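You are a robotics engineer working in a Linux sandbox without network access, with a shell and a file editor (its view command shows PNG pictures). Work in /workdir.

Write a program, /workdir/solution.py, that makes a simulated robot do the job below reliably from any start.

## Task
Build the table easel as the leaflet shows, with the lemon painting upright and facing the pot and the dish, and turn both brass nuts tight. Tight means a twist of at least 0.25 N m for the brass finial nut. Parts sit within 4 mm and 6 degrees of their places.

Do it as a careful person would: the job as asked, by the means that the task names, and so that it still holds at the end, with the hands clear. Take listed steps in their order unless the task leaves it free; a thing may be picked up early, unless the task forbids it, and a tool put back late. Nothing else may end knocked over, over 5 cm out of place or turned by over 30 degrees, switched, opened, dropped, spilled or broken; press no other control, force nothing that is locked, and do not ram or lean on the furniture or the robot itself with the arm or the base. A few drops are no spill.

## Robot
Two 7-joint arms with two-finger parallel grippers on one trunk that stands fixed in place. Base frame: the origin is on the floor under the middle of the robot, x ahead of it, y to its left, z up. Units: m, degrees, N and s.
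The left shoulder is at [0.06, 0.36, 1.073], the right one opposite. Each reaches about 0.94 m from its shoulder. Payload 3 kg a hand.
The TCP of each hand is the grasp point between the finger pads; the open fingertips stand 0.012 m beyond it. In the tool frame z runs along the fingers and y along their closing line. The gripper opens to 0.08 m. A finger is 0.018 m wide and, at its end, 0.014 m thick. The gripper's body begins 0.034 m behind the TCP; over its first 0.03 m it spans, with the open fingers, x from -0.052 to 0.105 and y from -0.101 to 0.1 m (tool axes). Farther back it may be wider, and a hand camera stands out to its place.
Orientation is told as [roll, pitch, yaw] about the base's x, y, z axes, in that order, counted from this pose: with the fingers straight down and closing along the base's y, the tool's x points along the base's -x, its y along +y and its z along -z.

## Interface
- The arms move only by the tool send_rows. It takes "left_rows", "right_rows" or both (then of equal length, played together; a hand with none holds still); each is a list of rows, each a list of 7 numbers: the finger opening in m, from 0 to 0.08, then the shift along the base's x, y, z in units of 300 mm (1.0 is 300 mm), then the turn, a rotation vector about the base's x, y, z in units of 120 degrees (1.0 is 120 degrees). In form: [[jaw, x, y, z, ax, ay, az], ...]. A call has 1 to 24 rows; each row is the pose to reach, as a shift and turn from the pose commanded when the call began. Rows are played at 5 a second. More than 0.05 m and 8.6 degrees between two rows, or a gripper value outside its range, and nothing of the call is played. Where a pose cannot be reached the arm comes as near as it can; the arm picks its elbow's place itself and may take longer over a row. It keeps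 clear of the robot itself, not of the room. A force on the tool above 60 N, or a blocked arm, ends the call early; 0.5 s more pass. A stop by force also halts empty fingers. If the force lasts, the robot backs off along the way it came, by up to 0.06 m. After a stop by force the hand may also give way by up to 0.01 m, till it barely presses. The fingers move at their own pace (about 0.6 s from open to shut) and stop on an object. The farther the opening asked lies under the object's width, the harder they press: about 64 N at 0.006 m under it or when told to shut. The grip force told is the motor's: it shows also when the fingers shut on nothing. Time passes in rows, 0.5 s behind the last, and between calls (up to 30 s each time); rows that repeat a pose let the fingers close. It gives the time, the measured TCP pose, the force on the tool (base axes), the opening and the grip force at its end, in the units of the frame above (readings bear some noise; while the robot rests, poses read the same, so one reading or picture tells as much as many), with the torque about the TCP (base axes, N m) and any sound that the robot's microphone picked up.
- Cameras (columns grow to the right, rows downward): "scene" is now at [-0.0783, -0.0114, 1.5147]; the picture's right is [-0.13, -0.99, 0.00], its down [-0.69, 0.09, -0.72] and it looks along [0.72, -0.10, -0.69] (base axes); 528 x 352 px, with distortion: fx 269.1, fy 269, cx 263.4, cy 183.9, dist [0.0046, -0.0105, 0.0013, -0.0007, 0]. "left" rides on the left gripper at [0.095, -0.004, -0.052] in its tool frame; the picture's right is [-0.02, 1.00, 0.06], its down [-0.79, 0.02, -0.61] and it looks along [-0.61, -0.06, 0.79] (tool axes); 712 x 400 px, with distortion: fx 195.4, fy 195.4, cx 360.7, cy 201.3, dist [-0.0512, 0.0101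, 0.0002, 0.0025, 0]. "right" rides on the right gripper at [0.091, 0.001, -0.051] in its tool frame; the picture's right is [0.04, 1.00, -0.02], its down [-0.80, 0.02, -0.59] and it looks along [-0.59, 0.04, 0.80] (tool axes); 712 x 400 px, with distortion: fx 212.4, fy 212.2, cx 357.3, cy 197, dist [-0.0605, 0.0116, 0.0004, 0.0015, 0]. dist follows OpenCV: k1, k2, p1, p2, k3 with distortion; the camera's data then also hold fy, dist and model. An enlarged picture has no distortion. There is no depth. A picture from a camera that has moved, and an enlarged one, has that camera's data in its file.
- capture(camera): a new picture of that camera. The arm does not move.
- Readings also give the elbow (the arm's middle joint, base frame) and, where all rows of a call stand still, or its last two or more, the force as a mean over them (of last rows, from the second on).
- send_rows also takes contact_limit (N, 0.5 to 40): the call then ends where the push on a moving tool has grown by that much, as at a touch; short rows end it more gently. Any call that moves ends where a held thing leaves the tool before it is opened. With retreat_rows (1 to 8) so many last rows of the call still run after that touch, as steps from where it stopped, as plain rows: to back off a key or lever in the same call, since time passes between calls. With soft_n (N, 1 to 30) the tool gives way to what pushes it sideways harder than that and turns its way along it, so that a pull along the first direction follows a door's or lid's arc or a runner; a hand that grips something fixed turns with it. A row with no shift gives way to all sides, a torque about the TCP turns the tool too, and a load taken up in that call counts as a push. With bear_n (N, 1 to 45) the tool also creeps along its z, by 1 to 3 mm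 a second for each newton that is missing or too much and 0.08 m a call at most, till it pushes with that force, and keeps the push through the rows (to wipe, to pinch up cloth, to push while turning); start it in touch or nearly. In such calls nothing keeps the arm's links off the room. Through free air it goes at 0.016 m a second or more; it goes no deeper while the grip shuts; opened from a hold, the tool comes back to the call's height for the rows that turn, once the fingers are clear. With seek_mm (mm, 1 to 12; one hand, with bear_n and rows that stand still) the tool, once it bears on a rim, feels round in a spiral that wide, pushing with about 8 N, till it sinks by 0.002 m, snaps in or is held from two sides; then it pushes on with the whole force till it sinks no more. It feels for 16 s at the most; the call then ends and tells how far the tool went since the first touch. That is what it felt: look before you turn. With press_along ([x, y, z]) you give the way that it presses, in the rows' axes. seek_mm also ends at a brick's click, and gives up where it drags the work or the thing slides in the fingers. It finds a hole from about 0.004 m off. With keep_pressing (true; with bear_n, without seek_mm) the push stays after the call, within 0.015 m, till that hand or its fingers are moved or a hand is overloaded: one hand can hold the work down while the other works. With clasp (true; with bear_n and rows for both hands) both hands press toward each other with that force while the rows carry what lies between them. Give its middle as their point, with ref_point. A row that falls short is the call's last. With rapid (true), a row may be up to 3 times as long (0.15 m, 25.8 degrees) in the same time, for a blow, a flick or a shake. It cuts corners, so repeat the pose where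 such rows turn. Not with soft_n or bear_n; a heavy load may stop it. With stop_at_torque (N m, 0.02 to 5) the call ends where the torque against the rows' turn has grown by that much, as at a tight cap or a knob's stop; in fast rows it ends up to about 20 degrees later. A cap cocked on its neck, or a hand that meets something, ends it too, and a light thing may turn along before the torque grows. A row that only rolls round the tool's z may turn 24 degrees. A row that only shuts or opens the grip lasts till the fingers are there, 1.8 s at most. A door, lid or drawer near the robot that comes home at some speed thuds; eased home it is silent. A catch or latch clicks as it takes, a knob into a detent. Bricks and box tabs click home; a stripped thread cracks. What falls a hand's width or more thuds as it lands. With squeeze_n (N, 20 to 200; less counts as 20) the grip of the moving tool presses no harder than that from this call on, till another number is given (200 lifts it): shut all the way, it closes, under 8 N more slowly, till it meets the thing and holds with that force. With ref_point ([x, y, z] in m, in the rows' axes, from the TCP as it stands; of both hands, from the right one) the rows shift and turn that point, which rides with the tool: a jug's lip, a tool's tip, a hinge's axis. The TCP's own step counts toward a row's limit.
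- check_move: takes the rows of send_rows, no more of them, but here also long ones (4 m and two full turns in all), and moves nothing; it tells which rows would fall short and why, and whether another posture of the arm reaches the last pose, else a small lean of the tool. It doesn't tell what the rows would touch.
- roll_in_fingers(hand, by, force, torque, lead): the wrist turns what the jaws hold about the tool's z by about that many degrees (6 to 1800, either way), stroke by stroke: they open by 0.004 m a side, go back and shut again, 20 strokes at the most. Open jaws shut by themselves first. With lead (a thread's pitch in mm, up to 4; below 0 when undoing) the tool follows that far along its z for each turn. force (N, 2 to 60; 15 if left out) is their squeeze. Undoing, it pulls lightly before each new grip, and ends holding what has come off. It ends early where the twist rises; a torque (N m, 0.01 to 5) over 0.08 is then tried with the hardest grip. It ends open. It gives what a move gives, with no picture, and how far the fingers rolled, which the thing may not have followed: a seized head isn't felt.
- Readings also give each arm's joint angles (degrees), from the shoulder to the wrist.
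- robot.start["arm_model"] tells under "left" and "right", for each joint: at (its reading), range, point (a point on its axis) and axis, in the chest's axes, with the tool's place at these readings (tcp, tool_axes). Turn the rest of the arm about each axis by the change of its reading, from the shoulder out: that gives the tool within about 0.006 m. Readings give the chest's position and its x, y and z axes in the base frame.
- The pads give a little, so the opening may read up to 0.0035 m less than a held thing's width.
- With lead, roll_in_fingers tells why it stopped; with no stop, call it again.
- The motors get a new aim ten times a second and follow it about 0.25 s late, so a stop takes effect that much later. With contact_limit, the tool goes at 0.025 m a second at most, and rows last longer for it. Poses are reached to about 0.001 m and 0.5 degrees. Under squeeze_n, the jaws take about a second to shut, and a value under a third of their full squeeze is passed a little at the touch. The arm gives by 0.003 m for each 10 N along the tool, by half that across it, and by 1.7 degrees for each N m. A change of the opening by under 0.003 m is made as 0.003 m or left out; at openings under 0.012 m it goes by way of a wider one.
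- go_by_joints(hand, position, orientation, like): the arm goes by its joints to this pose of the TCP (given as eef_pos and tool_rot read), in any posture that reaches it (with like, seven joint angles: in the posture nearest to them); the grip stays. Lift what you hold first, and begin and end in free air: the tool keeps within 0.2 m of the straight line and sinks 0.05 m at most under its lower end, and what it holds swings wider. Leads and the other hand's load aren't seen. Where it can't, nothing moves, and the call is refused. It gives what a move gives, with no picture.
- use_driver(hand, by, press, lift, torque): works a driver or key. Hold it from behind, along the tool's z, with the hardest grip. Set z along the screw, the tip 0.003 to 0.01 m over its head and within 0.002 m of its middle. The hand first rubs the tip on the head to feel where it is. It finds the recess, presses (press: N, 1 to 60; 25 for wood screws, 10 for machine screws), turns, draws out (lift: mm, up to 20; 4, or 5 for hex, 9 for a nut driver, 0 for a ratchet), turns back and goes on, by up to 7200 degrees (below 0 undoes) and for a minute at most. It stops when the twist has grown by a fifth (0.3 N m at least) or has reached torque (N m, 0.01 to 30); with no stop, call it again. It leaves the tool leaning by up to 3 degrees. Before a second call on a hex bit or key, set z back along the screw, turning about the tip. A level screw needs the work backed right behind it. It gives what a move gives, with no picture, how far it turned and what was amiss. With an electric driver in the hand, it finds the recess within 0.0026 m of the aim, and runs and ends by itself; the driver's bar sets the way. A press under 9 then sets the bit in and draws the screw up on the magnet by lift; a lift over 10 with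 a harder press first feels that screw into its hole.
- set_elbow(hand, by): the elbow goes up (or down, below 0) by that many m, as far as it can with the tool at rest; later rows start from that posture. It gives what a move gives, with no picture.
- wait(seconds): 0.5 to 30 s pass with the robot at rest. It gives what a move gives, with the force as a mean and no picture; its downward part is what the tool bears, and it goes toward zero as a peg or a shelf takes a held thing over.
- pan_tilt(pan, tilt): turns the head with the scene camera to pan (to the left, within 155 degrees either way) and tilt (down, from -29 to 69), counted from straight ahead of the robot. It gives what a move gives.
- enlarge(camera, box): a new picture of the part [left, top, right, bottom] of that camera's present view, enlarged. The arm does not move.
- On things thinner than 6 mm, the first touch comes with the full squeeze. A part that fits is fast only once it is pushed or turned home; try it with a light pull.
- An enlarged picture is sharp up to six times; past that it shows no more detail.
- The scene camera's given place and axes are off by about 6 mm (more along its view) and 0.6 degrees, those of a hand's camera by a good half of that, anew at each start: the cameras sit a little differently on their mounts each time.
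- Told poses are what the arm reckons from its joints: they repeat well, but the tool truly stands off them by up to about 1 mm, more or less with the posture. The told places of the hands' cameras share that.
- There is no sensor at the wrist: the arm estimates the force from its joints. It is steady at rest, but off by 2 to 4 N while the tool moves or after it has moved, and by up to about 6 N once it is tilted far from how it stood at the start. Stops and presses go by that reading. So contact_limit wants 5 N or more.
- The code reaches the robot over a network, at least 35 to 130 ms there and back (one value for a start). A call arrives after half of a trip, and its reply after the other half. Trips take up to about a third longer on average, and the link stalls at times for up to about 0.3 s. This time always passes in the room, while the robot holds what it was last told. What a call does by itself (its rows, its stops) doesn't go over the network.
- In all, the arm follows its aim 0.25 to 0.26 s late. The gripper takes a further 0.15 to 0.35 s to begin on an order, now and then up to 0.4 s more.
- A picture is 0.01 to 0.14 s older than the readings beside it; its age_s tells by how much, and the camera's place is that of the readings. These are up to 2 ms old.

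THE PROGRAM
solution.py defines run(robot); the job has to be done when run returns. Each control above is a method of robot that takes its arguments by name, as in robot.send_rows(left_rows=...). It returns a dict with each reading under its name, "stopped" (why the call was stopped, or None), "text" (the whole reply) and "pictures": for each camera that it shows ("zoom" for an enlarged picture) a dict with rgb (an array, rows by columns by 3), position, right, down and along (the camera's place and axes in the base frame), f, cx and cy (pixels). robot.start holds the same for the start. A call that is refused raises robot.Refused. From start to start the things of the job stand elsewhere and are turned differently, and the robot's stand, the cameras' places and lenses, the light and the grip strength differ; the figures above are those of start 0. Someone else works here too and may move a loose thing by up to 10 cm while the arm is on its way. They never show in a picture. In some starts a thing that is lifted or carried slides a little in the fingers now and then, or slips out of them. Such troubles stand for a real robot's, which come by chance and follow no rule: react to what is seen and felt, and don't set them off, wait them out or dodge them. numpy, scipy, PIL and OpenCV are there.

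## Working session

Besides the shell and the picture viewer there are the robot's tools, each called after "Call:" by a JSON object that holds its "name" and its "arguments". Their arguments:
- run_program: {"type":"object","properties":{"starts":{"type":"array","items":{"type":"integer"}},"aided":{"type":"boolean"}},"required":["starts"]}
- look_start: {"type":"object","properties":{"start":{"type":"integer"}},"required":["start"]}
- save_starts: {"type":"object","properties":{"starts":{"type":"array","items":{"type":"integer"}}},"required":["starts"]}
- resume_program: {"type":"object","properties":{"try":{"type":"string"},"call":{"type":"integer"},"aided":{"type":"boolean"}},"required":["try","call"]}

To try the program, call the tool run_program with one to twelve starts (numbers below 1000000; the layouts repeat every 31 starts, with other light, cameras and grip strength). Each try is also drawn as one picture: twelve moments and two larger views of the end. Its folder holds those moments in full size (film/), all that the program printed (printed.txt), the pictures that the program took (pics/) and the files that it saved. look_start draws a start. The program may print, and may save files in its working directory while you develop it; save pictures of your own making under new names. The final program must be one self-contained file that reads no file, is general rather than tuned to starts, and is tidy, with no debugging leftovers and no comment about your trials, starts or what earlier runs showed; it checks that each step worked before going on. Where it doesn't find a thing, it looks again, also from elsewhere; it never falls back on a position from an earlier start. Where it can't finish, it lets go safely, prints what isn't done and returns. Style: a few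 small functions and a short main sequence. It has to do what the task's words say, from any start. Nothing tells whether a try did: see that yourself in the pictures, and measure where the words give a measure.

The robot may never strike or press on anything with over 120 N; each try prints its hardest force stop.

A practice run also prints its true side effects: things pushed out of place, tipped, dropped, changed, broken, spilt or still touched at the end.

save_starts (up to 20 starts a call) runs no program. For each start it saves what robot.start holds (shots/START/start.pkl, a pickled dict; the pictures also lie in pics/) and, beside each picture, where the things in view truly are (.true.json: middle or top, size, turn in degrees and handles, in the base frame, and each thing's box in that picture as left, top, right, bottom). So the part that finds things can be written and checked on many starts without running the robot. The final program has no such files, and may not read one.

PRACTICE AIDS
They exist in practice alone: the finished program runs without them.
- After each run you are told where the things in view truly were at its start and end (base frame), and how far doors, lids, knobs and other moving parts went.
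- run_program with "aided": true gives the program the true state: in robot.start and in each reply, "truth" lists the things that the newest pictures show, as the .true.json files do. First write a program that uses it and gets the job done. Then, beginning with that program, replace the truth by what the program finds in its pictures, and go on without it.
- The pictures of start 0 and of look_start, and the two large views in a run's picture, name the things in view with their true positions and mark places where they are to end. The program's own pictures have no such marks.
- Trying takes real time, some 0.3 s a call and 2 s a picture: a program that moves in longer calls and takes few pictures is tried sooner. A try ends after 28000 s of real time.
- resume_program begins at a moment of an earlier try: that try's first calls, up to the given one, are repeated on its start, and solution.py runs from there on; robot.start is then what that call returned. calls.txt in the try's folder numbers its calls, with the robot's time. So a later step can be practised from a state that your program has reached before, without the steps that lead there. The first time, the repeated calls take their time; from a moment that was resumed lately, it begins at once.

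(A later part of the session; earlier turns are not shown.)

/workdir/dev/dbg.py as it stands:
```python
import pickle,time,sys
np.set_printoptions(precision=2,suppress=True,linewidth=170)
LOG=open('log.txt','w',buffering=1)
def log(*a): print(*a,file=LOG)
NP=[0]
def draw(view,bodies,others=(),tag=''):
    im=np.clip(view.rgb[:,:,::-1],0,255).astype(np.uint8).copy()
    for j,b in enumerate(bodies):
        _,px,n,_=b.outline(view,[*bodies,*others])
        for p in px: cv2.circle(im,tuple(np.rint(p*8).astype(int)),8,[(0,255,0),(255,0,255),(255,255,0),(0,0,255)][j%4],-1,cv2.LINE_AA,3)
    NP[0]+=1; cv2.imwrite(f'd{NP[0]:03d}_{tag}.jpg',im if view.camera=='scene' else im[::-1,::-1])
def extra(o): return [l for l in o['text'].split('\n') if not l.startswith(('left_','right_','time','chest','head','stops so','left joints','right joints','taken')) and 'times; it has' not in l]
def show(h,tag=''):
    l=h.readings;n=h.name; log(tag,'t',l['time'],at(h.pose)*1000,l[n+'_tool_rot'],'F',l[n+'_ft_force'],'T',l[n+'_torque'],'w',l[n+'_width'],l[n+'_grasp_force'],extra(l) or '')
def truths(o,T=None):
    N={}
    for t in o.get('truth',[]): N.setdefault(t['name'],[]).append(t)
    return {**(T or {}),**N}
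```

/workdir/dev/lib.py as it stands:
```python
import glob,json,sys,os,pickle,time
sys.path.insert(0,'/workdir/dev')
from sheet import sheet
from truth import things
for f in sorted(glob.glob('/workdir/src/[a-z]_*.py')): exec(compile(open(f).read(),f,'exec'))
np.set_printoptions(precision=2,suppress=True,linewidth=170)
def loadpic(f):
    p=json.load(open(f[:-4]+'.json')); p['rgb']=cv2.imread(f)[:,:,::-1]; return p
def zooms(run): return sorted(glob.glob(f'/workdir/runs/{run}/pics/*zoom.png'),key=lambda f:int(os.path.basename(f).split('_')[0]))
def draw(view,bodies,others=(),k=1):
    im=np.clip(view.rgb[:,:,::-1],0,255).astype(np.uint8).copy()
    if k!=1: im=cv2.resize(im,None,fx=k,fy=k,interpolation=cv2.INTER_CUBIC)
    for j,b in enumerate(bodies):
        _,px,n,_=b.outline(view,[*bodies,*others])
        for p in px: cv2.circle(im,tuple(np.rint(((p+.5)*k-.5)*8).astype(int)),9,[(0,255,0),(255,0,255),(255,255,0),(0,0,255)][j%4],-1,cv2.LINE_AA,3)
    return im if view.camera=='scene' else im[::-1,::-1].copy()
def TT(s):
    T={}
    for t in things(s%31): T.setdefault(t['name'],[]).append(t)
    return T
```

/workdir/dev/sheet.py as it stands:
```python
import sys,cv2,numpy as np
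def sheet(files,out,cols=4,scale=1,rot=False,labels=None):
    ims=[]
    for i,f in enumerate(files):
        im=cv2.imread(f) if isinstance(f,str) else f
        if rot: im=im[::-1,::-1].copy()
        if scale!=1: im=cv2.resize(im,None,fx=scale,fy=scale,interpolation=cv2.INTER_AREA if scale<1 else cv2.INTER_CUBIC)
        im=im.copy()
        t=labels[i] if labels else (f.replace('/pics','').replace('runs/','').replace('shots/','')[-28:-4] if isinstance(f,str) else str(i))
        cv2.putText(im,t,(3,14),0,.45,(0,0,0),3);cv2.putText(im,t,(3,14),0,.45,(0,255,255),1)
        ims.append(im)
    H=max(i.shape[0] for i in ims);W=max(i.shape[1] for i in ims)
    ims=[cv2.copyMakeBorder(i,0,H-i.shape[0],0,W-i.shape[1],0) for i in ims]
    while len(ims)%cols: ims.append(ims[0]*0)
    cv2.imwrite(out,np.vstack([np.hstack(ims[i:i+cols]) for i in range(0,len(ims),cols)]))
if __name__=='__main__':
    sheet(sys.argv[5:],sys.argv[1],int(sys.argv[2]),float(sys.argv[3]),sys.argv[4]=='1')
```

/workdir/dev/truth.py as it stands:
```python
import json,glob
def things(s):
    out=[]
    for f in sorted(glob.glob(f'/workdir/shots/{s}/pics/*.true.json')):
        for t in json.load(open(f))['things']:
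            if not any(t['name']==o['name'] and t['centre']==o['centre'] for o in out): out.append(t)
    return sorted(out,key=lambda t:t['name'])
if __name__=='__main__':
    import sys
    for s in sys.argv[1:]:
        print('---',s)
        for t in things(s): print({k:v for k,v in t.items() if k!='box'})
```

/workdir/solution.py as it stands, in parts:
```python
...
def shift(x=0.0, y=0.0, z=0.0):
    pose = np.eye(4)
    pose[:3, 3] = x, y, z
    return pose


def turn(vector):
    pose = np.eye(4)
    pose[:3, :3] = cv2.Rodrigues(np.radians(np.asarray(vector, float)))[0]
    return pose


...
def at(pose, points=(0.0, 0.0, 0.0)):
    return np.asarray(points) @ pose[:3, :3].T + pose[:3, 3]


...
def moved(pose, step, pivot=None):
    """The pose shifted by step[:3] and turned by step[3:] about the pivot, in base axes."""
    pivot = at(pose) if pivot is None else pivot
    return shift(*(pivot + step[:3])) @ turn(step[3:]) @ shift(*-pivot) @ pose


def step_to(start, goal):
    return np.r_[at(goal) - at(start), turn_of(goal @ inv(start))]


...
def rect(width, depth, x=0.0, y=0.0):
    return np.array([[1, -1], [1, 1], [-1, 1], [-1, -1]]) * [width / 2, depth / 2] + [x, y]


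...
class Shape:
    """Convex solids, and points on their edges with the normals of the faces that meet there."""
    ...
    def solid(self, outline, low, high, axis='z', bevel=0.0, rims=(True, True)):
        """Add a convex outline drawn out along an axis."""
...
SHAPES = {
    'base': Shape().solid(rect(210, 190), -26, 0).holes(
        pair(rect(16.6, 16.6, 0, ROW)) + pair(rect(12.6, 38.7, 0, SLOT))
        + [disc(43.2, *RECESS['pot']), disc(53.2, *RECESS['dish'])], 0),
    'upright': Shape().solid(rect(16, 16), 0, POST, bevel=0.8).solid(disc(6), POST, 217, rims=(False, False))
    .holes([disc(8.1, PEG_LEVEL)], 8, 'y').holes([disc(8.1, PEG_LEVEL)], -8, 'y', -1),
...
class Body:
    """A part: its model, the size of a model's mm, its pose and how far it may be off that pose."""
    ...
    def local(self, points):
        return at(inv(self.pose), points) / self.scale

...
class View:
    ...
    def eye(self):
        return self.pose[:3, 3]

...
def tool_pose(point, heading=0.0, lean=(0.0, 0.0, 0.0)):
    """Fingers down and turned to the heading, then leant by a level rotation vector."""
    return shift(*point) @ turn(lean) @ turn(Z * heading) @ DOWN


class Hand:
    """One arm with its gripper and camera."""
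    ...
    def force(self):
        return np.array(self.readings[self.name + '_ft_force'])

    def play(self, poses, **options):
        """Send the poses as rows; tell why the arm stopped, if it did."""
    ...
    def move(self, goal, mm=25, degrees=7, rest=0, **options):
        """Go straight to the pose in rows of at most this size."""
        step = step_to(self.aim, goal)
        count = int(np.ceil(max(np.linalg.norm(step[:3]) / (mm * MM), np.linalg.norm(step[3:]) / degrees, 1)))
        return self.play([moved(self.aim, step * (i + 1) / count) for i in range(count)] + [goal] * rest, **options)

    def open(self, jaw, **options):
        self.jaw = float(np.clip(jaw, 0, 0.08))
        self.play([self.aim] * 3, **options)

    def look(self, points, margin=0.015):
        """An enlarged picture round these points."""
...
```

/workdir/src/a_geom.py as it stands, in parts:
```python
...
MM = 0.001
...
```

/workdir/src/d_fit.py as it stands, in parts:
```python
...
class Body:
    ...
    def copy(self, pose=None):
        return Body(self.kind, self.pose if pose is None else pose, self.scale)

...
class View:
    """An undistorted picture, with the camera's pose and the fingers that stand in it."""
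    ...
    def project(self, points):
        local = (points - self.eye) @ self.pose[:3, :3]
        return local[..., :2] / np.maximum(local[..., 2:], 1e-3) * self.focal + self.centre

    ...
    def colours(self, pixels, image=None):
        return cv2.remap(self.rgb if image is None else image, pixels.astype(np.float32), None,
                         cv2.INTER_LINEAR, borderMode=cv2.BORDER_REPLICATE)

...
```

```bash
cd /workdir
cat > dev/e4.py <<'E'
def run(robot):
    rd=dict(robot.start); L,R=Hand(robot,'left',rd),Hand(robot,'right',rd); T=truths(robot.start)
    L.mount=moved(np.eye(4),np.array([.5e-3,.32e-3,-.84e-3,.02,-.27,-.11])); R.mount=moved(np.eye(4),np.array([-.29e-3,-1.24e-3,4.87e-3,.08,-.18,.13]))
    sc=.9323e-3; table=.76282-26*sc
    log(R.camera,L.camera)
    R.jaw=.016;R.move(tool_pose([.55,-.2,1.0]),rest=2)
    L.move(tool_pose([.55,.2,1.12],-90,-X*50),rest=2)
    out=[]
    for hd in (0,90,180):
        R.move(tool_pose([.55,-.2,1.0],hd),rest=2)
        for pts in ([[0,0,.02],[.11,0,-.1],[-.06,0,-.11]],[[0,0,.02],[.15,0,-.28],[-.15,0,-.28]]):
            v=L.look(at(R.pose,pts)); out.append((v.rgb.astype(np.uint8),v.pose,v.focal,v.centre,R.pose,rd['right_joint angles']))
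    pickle.dump(out,open('hand.pkl','wb'))
    L.move(tool_pose([.4,.32,1.2]))
    R.jaw=0
    for hd,leans in ((180,(0,20,45,55,65,75,85)),(0,(15,25,35,50,65))):
        R.move(tool_pose([.53,.0,.95],90))
        for a in leans:
            s,c=np.sin(np.radians(a)),np.cos(np.radians(a))
            h=max(.016,(.055 if hd else .115)*s-.034*c)+.012
            R.move(tool_pose([.545,.06,table+h+.05],hd,-Y*a)); R.move(tool_pose([.545,.06,table+h],hd,-Y*a),15,rest=2); f0=R.force[2]
            st=R.move(shift(0,0,-.044)@R.aim,2,contact_limit=6); p=R.pose
            log(hd,a,'h %.1f'%((at(p)[2]-table)*1000),'dF %.1f'%(R.force[2]-f0),rd['right_torque'],rd['right_tool_rot'],rd['right_joint angles'],st if a==0 else bool(st))
            R.move(shift(0,0,.06)@R.aim)
    R.move(tool_pose([.62,-.1,.95]),rest=2); p0=R.aim; rng=np.random.default_rng(0)
    for size in (1.3,2.5):
      for i in range(6):
        g=moved(p0,rng.uniform(-.5,.5,6)*[1e-3,1e-3,1e-3,.5,.5,.5]); R.play([moved(g,np.array([1e-3,1e-3,1e-3,.5,.5,.5])*size)]*2+[g,g]); log(size,step_to(g,R.pose)*[1e3,1e3,1e3,1,1,1])
E
cat src/[a-e]_*.py dev/dbg.py dev/e4.py > solution.py
```

```text
(no output)
```

Call:
{"name": "run_program", "arguments": {"starts": [21], "aided": true}}

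```text
start 21: the program ran to its end; ended at 142 s after 75 calls; force stops 0; side effects: none; picture: runs/009_start21/film.png
truly, at the start (base frame, m): easel base middle [0.685, -0.069, 0.751], turned -98.0 degrees; easel upright middle [0.844, -0.272, 0.845], turned 73.0 degrees; easel brace middle [0.792, -0.256, 0.781], turned -107.0 degrees; ledge peg middle [0.695, -0.254, 0.743], turned -116.0 degrees; easel upright middle [0.828, -0.322, 0.845], turned 72.0 degrees; easel brace middle [0.777, -0.306, 0.781], turned -107.0 degrees; ledge peg middle [0.532, -0.246, 0.743], turned -18.0 degrees; easel ledge middle [0.755, 0.105, 0.746], turned -17.0 degrees; lemon painting middle [0.644, 0.257, 0.783], turned 70.0 degrees; dark clamp bar middle [0.788, 0.152, 0.746], turned -15.0 degrees; easel head rail middle [0.791, 0.213, 0.745], turned -19.0 degrees; blue water pot middle [0.663, -0.328, 0.757], turned 0.0 degrees; white paint dish middle [0.77, -0.445, 0.747], turned -25.0 degrees; brass finial nut middle [0.594, -0.206, 0.745], turned -56.0 degrees; brass finial nut middle [0.585, -0.307, 0.745], turned -105.0 degrees; slotted block middle [0.644, 0.257, 0.748], turned -110.0 degrees
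truly, at the end (base frame, m): easel base middle [0.685, -0.069, 0.751], turned -98.0 degrees; easel upright middle [0.844, -0.272, 0.845], turned 73.0 degrees; easel brace middle [0.792, -0.256, 0.781], turned -107.0 degrees; ledge peg middle [0.695, -0.254, 0.743], turned -116.0 degrees; easel upright middle [0.828, -0.322, 0.845], turned 72.0 degrees; easel brace middle [0.777, -0.306, 0.781], turned -107.0 degrees; ledge peg middle [0.532, -0.246, 0.743], turned -18.0 degrees; easel ledge middle [0.755, 0.105, 0.746], turned -17.0 degrees; lemon painting middle [0.644, 0.257, 0.783], turned 70.0 degrees; dark clamp bar middle [0.788, 0.152, 0.746], turned -15.0 degrees; easel head rail middle [0.791, 0.213, 0.745], turned -19.0 degrees; blue water pot middle [0.663, -0.328, 0.757], turned 0.0 degrees; white paint dish middle [0.77, -0.445, 0.747], turned -25.0 degrees; brass finial nut middle [0.594, -0.206, 0.745], turned -56.0 degrees; brass finial nut middle [0.585, -0.307, 0.745], turned -105.0 degrees; parts block middle [0.806, -0.288, 0.753], turned -107.0 degrees
```

```bash
cd /workdir; D=$(ls -d runs/* | tail -1); cat $D/log.txt; cat > dev/c3.py <<'E'
from lib import *
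ims=[]
for i,(rgb,pose,f,c,tp,q) in enumerate(pickle.load(open(sys.argv[1]+'/hand.pkl','rb'))):
    v=View(dict(rgb=rgb,f=f,cx=c[0],cy=c[1],position=pose[:3,3],right=pose[:3,0],down=pose[:3,1],along=pose[:3,2]),'left')
    k,w,top=(2.6,120,180) if i%2==0 else (1.56,200,313)
    g=np.stack(np.meshgrid(np.arange(-w,w,1/k),np.arange(top,-20,-1/k)),2)
    im=v.colours(v.project(at(tp)+g@np.array([X,Z])*MM))[:,:,::-1].astype(np.uint8).copy()
    st=10 if i%2==0 else 20
    for x in range(-w,w,st):
        for z in range(-20,top,st): cv2.circle(im,(int((x+w)*k),int((top-z)*k)),2 if x%100==0 or z%100==0 else 1,(0,160,0),-1)
    ims.append(im); print(q)
sheet(ims[::2]+ims[1::2],'/workdir/dev/s.png',3)
E
python3 dev/c3.py $D
```

```text
[[-0.04 -0.81 -0.58  0.09]
 [ 1.   -0.04 -0.01 -0.  ]
 [-0.01 -0.58  0.82 -0.05]
 [ 0.    0.    0.    1.  ]] [[ 0.03 -0.87 -0.49  0.09]
 [ 1.    0.06 -0.04  0.  ]
 [ 0.07 -0.49  0.87 -0.05]
 [ 0.    0.    0.    1.  ]]
180 0 h 12.1 dF -2.0 [0.07, -0.05, 0.22] [0.3, -0.2, -180.0] [19.4, 48.0, 22.3, 101.9, -28.9, 36.2, -121.2] stopped in row 10 (right hand): the force on the tool changed by as much as was asked; the commanded pose now lies on the row's line, as far along as the tool got
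180 20 h 14.3 dF 0.6 [-0.3, -0.17, -0.02] [-0.2, 20.1, -179.7] [34.3, 43.3, 5.2, 109.0, -54.5, 19.1, -92.0] True
180 45 h 14.6 dF 0.0 [0.11, -0.34, 0.35] [-0.3, 45.0, 179.4] [53.3, 44.0, -11.3, 108.2, -100.0, 24.1, -38.3] True
180 55 h 14.0 dF 3.6 [0.1, 0.02, 0.31] [0.7, 55.0, -179.3] [56.8, 44.8, -11.3, 109.4, -109.9, 34.4, -27.1] True
180 65 h 12.9 dF 0.9 [-0.11, -0.22, 0.1] [-0.9, 64.9, 179.4] [59.7, 46.6, -11.1, 110.5, -115.7, 45.6, -18.6] True
180 75 h 12.3 dF 0.6 [0.01, -0.09, 0.17] [1.0, 75.0, -179.2] [62.7, 49.7, -11.0, 110.6, -116.9, 57.6, -14.6] False
180 85 h 20.5 dF -1.0 [0.01, -0.3, 0.26] [0.9, 85.1, -179.5] [66.5, 52.9, -12.4, 110.2, -116.5, 68.1, -11.1] False
0 15 h 13.9 dF 0.7 [0.01, -0.21, 0.08] [0.2, -14.9, 0.1] [56.5, 44.1, -14.6, 111.5, -2.2, 14.9, 48.8] True
0 25 h 14.6 dF 1.8 [-0.09, -0.2, 0.13] [-0.2, -24.8, 0.2] [68.0, 47.1, -25.9, 114.8, -8.1, 5.5, 60.0] True
0 35 h 14.9 dF -0.5 [0.12, -0.41, 0.25] [0.1, -35.1, -0.3] [82.0, 54.5, -39.2, 117.3, -8.7, -3.1, 70.8] True
0 50 h 34.5 dF -0.5 [-0.05, -0.28, 0.27] [0.1, -50.0, 0.0] [99.7, 68.6, -54.0, 120.7, -0.8, -10.1, 79.6] False
0 65 h 57.3 dF -0.3 [0.0, -0.38, 0.46] [-0.1, -65.0, 0.4] [112.4, 86.0, -62.4, 122.4, 11.2, -10.9, 85.6] False
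1.3 [ 0.06  0.43  0.06  0.14 -0.06 -0.21]
1.3 [-0.01 -0.23 -0.64  0.18 -0.06  0.05]
1.3 [-0.26  0.57 -0.13  0.06 -0.18  0.18]
1.3 [-0.2   0.28 -0.23  0.19 -0.08  0.13]
1.3 [-0.12  0.02 -0.2   0.26 -0.19  0.22]
1.3 [-0.29 -0.29 -0.14  0.49 -0.11 -0.1 ]
2.5 [-0.19  0.71 -0.03  0.37  0.06  0.29]
2.5 [ 0.01  0.16  0.01  0.3  -0.06 -0.06]
2.5 [ 0.32  0.17 -0.29  0.23  0.11  0.22]
2.5 [-0.14  0.35 -0.25  0.35 -0.17  0.23]
2.5 [ 0.8  -0.1  -0.19  0.46  0.    0.01]
2.5 [ 0.4   0.06 -0.17  0.1  -0.16 -0.11]
[4.2, -0.5, 13.9, 130.3, 0.2, 50.2, 17.9]
[4.2, -0.5, 13.9, 130.3, 0.2, 50.2, 17.9]
[5.0, -0.6, 13.1, 130.4, 0.2, 50.0, -72.0]
[5.0, -0.6, 13.1, 130.4, 0.2, 50.0, -72.0]
[5.7, -0.5, 12.4, 130.2, 0.0, 50.3, -161.9]
[5.7, -0.5, 12.4, 130.2, 0.0, 50.3, -161.9]
```

View /workdir/dev/s.png

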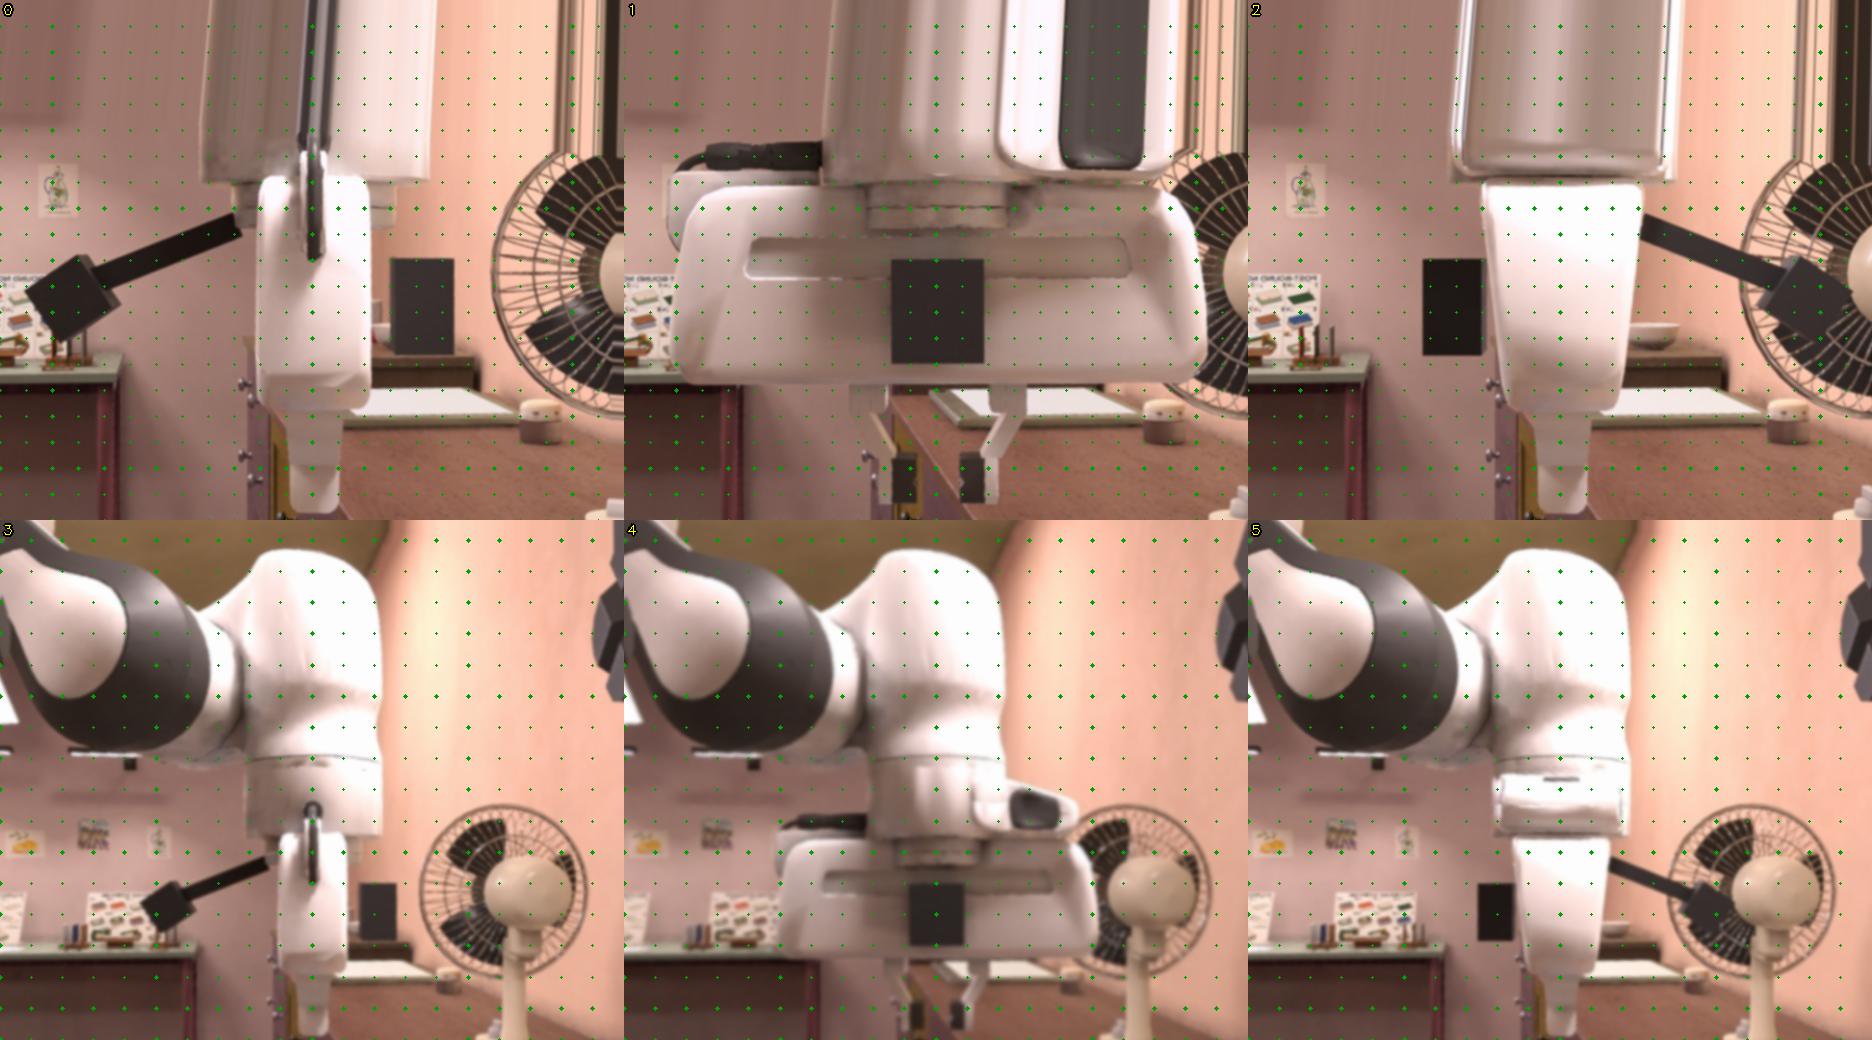

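```bash
cd /workdir
cat > dev/c4.py <<'E'
from lib import *
def undist(p):
    K=np.array([[p['f'],0,p['cx']],[0,p['fy'],p['cy']],[0,0,1]]); K2=K.copy(); K2[1,1]=p['f']
    return dict(p,rgb=cv2.undistort(np.ascontiguousarray(p['rgb']),K,np.array(p['dist'],float),None,K2))
if __name__=='__main__':
  ims=[]
  for s in (0,2,3,5,8,12,16,21,25,29):
    st=pickle.load(open(f'/workdir/shots/{s}/start.pkl','rb')); v=View(undist(st['pictures']['scene']),'scene'); z=TT(s)['easel base'][0]['foot_top_z'][0]
    g=np.stack(np.meshgrid(np.arange(1.1,-.9,-1/450),np.arange(1.15,.35,-1/450)),2)
    im=v.colours(v.project(np.dstack([g[...,1],g[...,0],g[...,0]*0+z])))[:,:,::-1].astype(np.uint8).copy()
    for y in np.arange(-.8,1.1,.1):
        for x in np.arange(.4,1.15,.1): cv2.circle(im,(int((1.1-y)*450),int((1.15-x)*450)),2 if abs(y)<.01 or abs(x-.5)<.01 else 1,(0,255,0),-1)
    ims.append(im)
  sheet(ims,'/workdir/dev/s.png',2,labels=list(map(str,(0,2,3,5,8,12,16,21,25,29))))
  P=[pickle.load(open(f'/workdir/shots/{s}/start.pkl','rb')) for s in range(41)]
  for h in('left','right'): a=np.array([p[h+'_eef_pos'] for p in P]); print(h,a.min(0),a.max(0))
E
cd dev; python3 c4.py
```

```text
left [0.41 0.04 0.98] [0.68 0.31 1.1 ]
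right [ 0.43 -0.4   0.97] [ 0.66 -0.19  1.09]
```

View /workdir/dev/s.png

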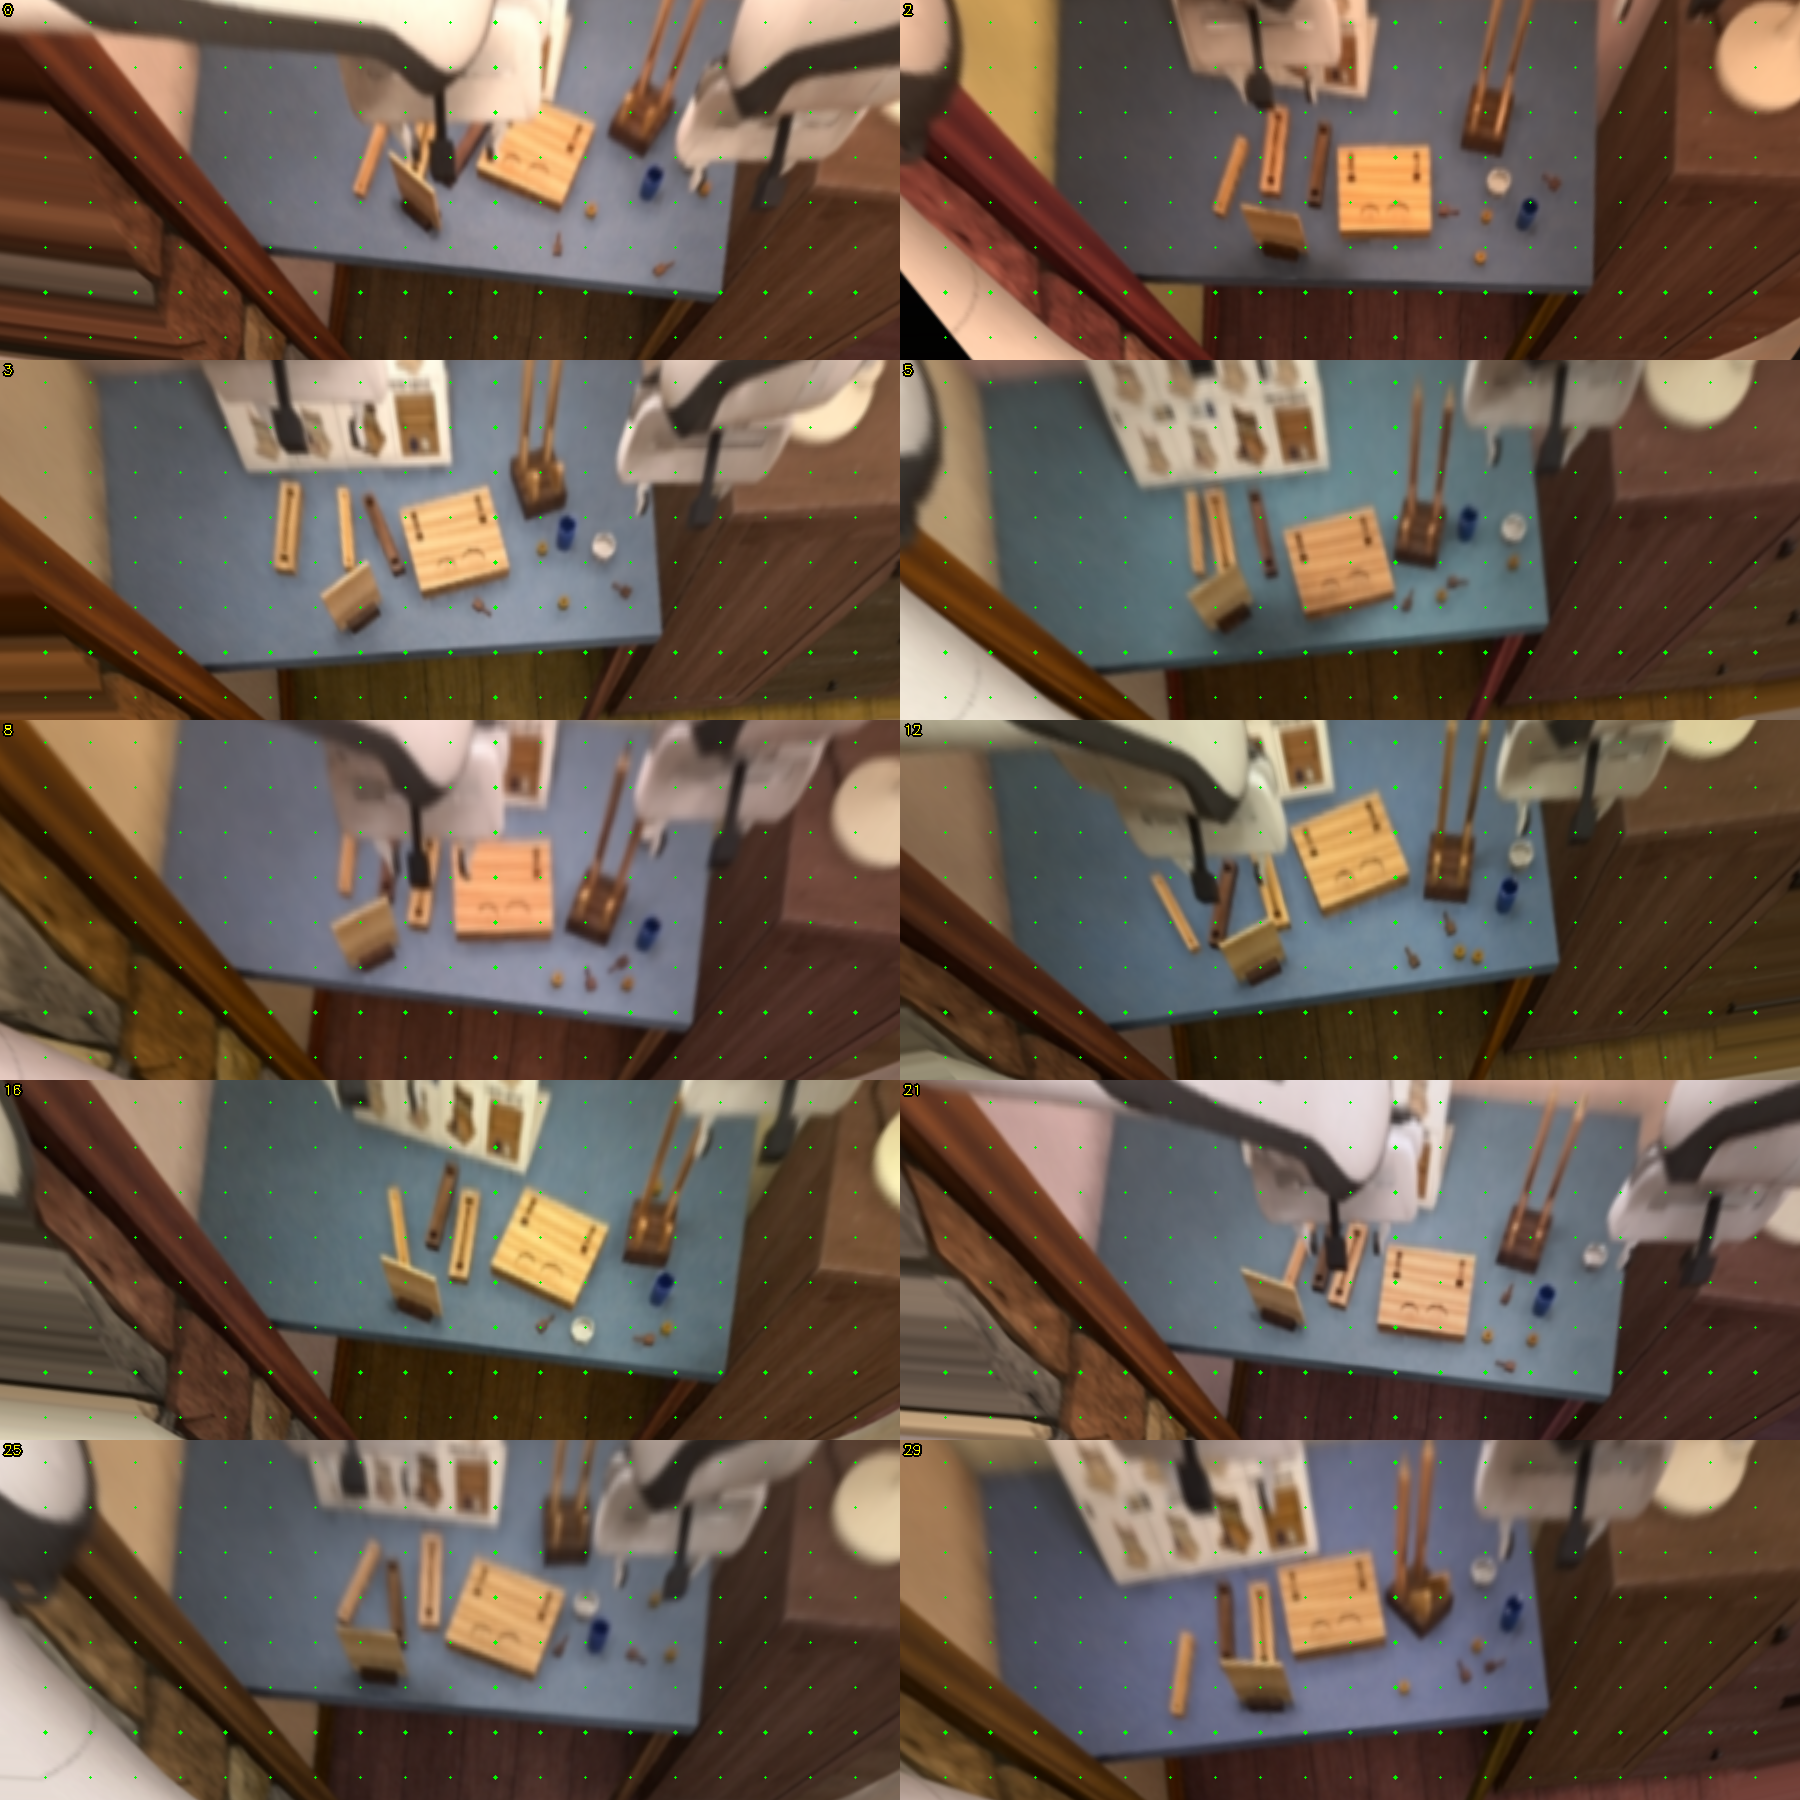

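```bash
cd /workdir; cat > dev/c5.py <<'E'
from c4 import *
def fk(m,q):
    T=shift(0,0,1.0728); out=[]
    for p,a,d in zip(m['point'],m['axis'],np.array(q)-m['at']):
        out.append((at(T,p),T[:3,:3]@np.array(a))); T=T@shift(*p)@turn(np.array(a)*d)@shift(*-np.array(p))
    return out
if __name__=='__main__':
  st=pickle.load(open(f'/workdir/shots/0/start.pkl','rb'))
  def ray(c,px):
    p=st['pictures'][c];K=np.array([[p['f'],0,p['cx']],[0,p['fy'],p['cy']],[0,0,1]]); x=cv2.undistortPoints(np.array([[px]],float),K,np.array(p['dist'],float))[0,0]
    return p['position'],p['right']*x[0]+p['down']*x[1]+p['along']
  for a,b in ((('scene',(160,316)),('left',(600,176))),(('scene',(60,212)),('right',(620,137)))):
    (p,d),(q,e)=ray(*a),ray(*b); t=np.linalg.solve(np.c_[d[:2],-e[:2]],(q-p)[:2]); print('post',(p+d*t[0])[:2]*1000)
  for c,px in (('left',(468,105)),('right',(523,103)),('left',(487,0))): p,d=ray(c,px); print('floor',(p-d*p[2]/d[2])*1000)
  for c,px in (('right',(258,135)),('right',(600,178)),('right',(283,320))): p,d=ray(c,px); print('table',(p+d*(.742-p[2])/d[2])*1000)
  SHAPES['fore']=Shape().solid(rect(110,175,0,37),-52,260)
  ims=[]
  for s in (2,5,24,9):
    st=pickle.load(open(f'/workdir/shots/{s}/start.pkl','rb')); bs=[]
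    for h,side in(('left',1),('right',-1)):
        m=st['arm_model'][h]; J=fk(m,m['at']); W,a6=J[5]; z=J[4][1]*side; y=a6*-side; P=shift(*W); P[:3,:3]=np.c_[np.cross(y,z),y,z]; bs.append(Body('fore',P,MM))
    v=View(undist(st['pictures']['scene']),'scene')
    g=np.stack(np.meshgrid(np.arange(-120,330,.5),np.arange(-100,160,.5)),2); k=1 if s!=5 else 0
    im=v.colours(v.project(at(bs[k].pose,g@np.array([Z,Y])*MM)))[:,:,::-1].astype(np.uint8).copy(); print(bs[k].local(v.eye))
    for x in range(-120,330,20):
        for y in range(-100,160,20): cv2.circle(im,((x+120)*2,(y+100)*2),2 if x==0 or y==0 else 1,(0,160,0),-1)
E
cd dev; python3 c5.py; cd ..
cat > dev/e5.py <<'E'
def run(robot):
    rd=dict(robot.start); L,R=Hand(robot,'left',rd),Hand(robot,'right',rd)
    L.mount=moved(np.eye(4),np.array([.5e-3,.32e-3,-.84e-3,.02,-.27,-.11]))
    out=[]
    R.move(tool_pose([.6,-.2,.8]),rest=2)
    for p,hd,lean in (([.5,-.05,1.3],-90,X*20),([.55,.2,1.05],-90,-X*50),([.72,.0,1.1],-150,Y*25)):
        L.move(tool_pose([.5,.2,1.3],-90)); L.move(tool_pose(p,hd,lean),rest=2)
        v=L.look([[.5,-.15,1.0]],.2); out.append((v.rgb.astype(np.uint8),v.pose,v.focal,v.centre,R.pose,rd['right_joint angles']))
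    pickle.dump(out,open('hand.pkl','wb'))
    L.move(tool_pose([.5,.2,1.3],-90)); L.move(tool_pose([.42,.26,1.27])); R.move(tool_pose([.6,-.2,1.0]));R.move(tool_pose([.42,-.3,1.27]))
    log(rd['text'])
    robot.pan_tilt(pan=0,tilt=43); robot.capture(camera='scene')
    log(robot.check_move(right_rows=[[.08,1,1,-1,0,0,-.9],[.08,2,1,-1,0,0,0]]))
    # two hands close together, as for a hand-over
    L.jaw=.04;R.jaw=.06
    L.move(tool_pose([.67,0,1.0],-90)); R.move(tool_pose([.67,-.25,1.0],90,X*45))
    for y in (-.16,-.13,-.11,-.1,-.09,-.08): R.move(tool_pose([.67,y,1.0],90,X*45),10,rest=1); show(R,y); show(L)
E
cat src/[a-e]_*.py dev/dbg.py dev/e5.py > solution.py
```

```text
post [467.67 406.75]
post [555.21 552.95]
floor [538.68 537.75   0.  ]
floor [551.47 511.37   0.  ]
floor [133.09 496.88   0.  ]
table [ 479.46 -477.23  742.  ]
table [539.85 142.99 742.  ]
table [1115.36 -550.35  742.  ]
[-70.99 368.52 621.02]
[ 38.63 375.79 605.26]
[-31.39 387.96 590.01]
[-39.36 367.33 567.89]
```

Call:
{"name": "run_program", "arguments": {"starts": [21]}}

```text
start 21: the program ran to its end; ended at 52 s after 25 calls; force stops 0; side effects: none; picture: runs/010_start21/film.png
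truly, at the start (base frame, m): easel base middle [0.685, -0.069, 0.751], turned -98.0 degrees; easel upright middle [0.844, -0.272, 0.845], turned 73.0 degrees; easel brace middle [0.792, -0.256, 0.781], turned -107.0 degrees; ledge peg middle [0.695, -0.254, 0.743], turned -116.0 degrees; easel upright middle [0.828, -0.322, 0.845], turned 72.0 degrees; easel brace middle [0.777, -0.306, 0.781], turned -107.0 degrees; ledge peg middle [0.532, -0.246, 0.743], turned -18.0 degrees; easel ledge middle [0.755, 0.105, 0.746], turned -17.0 degrees; lemon painting middle [0.644, 0.257, 0.783], turned 70.0 degrees; dark clamp bar middle [0.788, 0.152, 0.746], turned -15.0 degrees; easel head rail middle [0.791, 0.213, 0.745], turned -19.0 degrees; blue water pot middle [0.663, -0.328, 0.757], turned 0.0 degrees; white paint dish middle [0.77, -0.445, 0.747], turned -25.0 degrees; brass finial nut middle [0.594, -0.206, 0.745], turned -56.0 degrees; brass finial nut middle [0.585, -0.307, 0.745], turned -105.0 degrees; slotted block middle [0.644, 0.257, 0.748], turned -110.0 degrees
truly, at the end (base frame, m): easel base middle [0.685, -0.069, 0.751], turned -98.0 degrees; easel upright middle [0.844, -0.272, 0.845], turned 73.0 degrees; easel brace middle [0.792, -0.256, 0.781], turned -107.0 degrees; ledge peg middle [0.695, -0.254, 0.743], turned -116.0 degrees; easel upright middle [0.828, -0.322, 0.845], turned 72.0 degrees; easel brace middle [0.777, -0.306, 0.781], turned -107.0 degrees; ledge peg middle [0.532, -0.246, 0.743], turned -18.0 degrees; easel ledge middle [0.755, 0.105, 0.746], turned -17.0 degrees; lemon painting middle [0.644, 0.257, 0.783], turned 70.0 degrees; dark clamp bar middle [0.788, 0.152, 0.746], turned -15.0 degrees; easel head rail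 middle [0.791, 0.213, 0.745], turned -19.0 degrees; blue water pot middle [0.663, -0.328, 0.757], turned 0.0 degrees; white paint dish middle [0.77, -0.445, 0.747], turned -25.0 degrees; brass finial nut middle [0.594, -0.206, 0.745], turned -56.0 degrees; brass finial nut middle [0.585, -0.307, 0.745], turned -105.0 degrees; parts block middle [0.806, -0.288, 0.753], turned -107.0 degrees
```

```bash
cd /workdir; D=$(ls -d runs/* | tail -1); grep -v -E "^(left|right)_(ft|torq|width|grasp|tool)|chest" $D/log.txt | cut -c1-700; cat > dev/c6.py <<'E'
from c5 import *
SHAPES['fore']=Shape().solid(rect(100,135,0,22.5),-50,200)
ims=[]; m=pickle.load(open(f'/workdir/shots/21/start.pkl','rb'))['arm_model']['right']
for i,(rgb,pose,f,c,tp,q) in enumerate(pickle.load(open(sys.argv[1]+'/hand.pkl','rb'))):
    v=View(dict(rgb=rgb,f=f,cx=c[0],cy=c[1],position=pose[:3,3],right=pose[:3,0],down=pose[:3,1],along=pose[:3,2]),'left')
    J=fk(m,q); W,y=J[5]; z=-J[4][1]; P=shift(*W); P[:3,:3]=np.c_[np.cross(y,z),y,z]; b=Body('fore',P,MM); print(b.local(v.eye))
    g=np.stack(np.meshgrid(np.arange(-120,280,.5),np.arange(-120,160,.5)),2)
    im=v.colours(v.project(at(P,g@np.array([Z,Y if i!=1 else X])*MM)))[:,:,::-1].astype(np.uint8).copy()
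    for x in range(-120,280,20):
        for y in range(-120,160,20): cv2.circle(im,((x+120)*2,(y+120)*2),2 if x==0 or y==0 else 1,(0,160,0),-1)
    ims.append(im if i<2 else draw(v,[b]))
sheet(ims+sorted(glob.glob(sys.argv[1]+'/pics/*scene.png'))[-1:],'/workdir/dev/s.png',2)
E
python3 dev/c6.py $D
```

```text
time: 34.7
left_eef_pos: [0.3681, 0.3072, 1.3163]
left_joint angles: [-0.3, -36.9, 7.8, 115.6, 0.2, 105.1, 19.7]
left_elbow: [-0.0641, 0.348, 1.3751]
right_eef_pos: [0.4193, -0.3005, 1.2697]
right_joint angles: [4.5, -33.5, 3.4, 121.6, 1.9, 91.8, 7.4]
right_elbow: [-0.0459, -0.3628, 1.382]
right joints allow a turn about the tool's z of: [190.0, -300.0]
head pan, tilt: [-4.4, 44.8]
{'stopped': None, 'text': 'right hand would fall short: row 2 (row 2: the arm is stretched; short by 0.246 m and 89.0 degrees; no clear posture reaches the last pose from here)', 'right hand would fall short': 'row 2 (row 2: the arm is stretched; short by 0.246 m and 89.0 degrees; no clear posture reaches the last pose from here)', 'pictures': {}}
-0.16 t 46.5 [ 670.1 -159.9 1000.1] [0.0, -45.2, 89.9] F [-1.1, -3.4, 0.0] T [0.32, -0.08, 0.04] w 0.0601 0.0 
 t 46.5 [ 617.6   47.2 1046.2] [5.9, 2.3, -75.9] F [-1.1, -1.6, -0.6] T [0.18, -0.06, 0.13] w 0.04 0.0 
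-0.13 t 47.9 [ 670.2 -129.6 1000.3] [0.0, -45.2, 89.9] F [-0.4, 0.8, -0.2] T [-0.22, -0.18, 0.06] w 0.0601 0.1 
 t 47.9 [ 617.7   47.2 1046.2] [5.9, 2.3, -75.9] F [-1.1, -1.6, -0.7] T [0.18, -0.03, 0.12] w 0.04 0.0 
-0.11 t 49.2 [ 670.3 -109.9 1000.5] [0.0, -45.2, 89.9] F [0.4, 1.7, 0.1] T [-0.08, 0.0, 0.15] w 0.0601 0.0 
 t 49.2 [ 617.6   47.3 1046.2] [5.9, 2.3, -75.9] F [-0.6, -1.2, -0.7] T [0.08, -0.06, 0.18] w 0.04 0.0 
-0.1 t 50.2 [ 669.7 -100.   999.8] [0.0, -45.2, 89.9] F [1.6, 0.7, 0.8] T [0.01, -0.1, 0.28] w 0.0601 0.1 
 t 50.2 [ 617.6   47.2 1046.1] [5.9, 2.3, -75.9] F [-0.9, -1.1, -0.4] T [0.09, -0.12, 0.14] w 0.04 0.1 
-0.09 t 51.4 [ 669.8  -90.2 1000.1] [0.0, -45.2, 89.9] F [-2.2, -1.1, -0.2] T [0.19, -0.2, 0.09] w 0.0601 0.1 
 t 51.4 [ 617.7   47.2 1046.2] [5.9, 2.3, -75.9] F [-0.7, -1.2, -0.4] T [0.11, -0.1, 0.15] w 0.04 0.1 
-0.08 t 52.3 [ 670.2  -80.1 1000. ] [0.0, -45.2, 89.9] F [-0.7, 1.2, 0.3] T [-0.13, -0.18, 0.16] w 0.0601 0.1 
 t 52.3 [ 617.7   47.1 1046.2] [5.9, 2.3, -75.9] F [-0.8, -1.2, -0.2] T [0.1, -0.11, 0.15] w 0.04 0.0 
[238.34 235.57 291.25]
[202.61 476.23 -96.83]
[372.16 232.47 -10.37]
```

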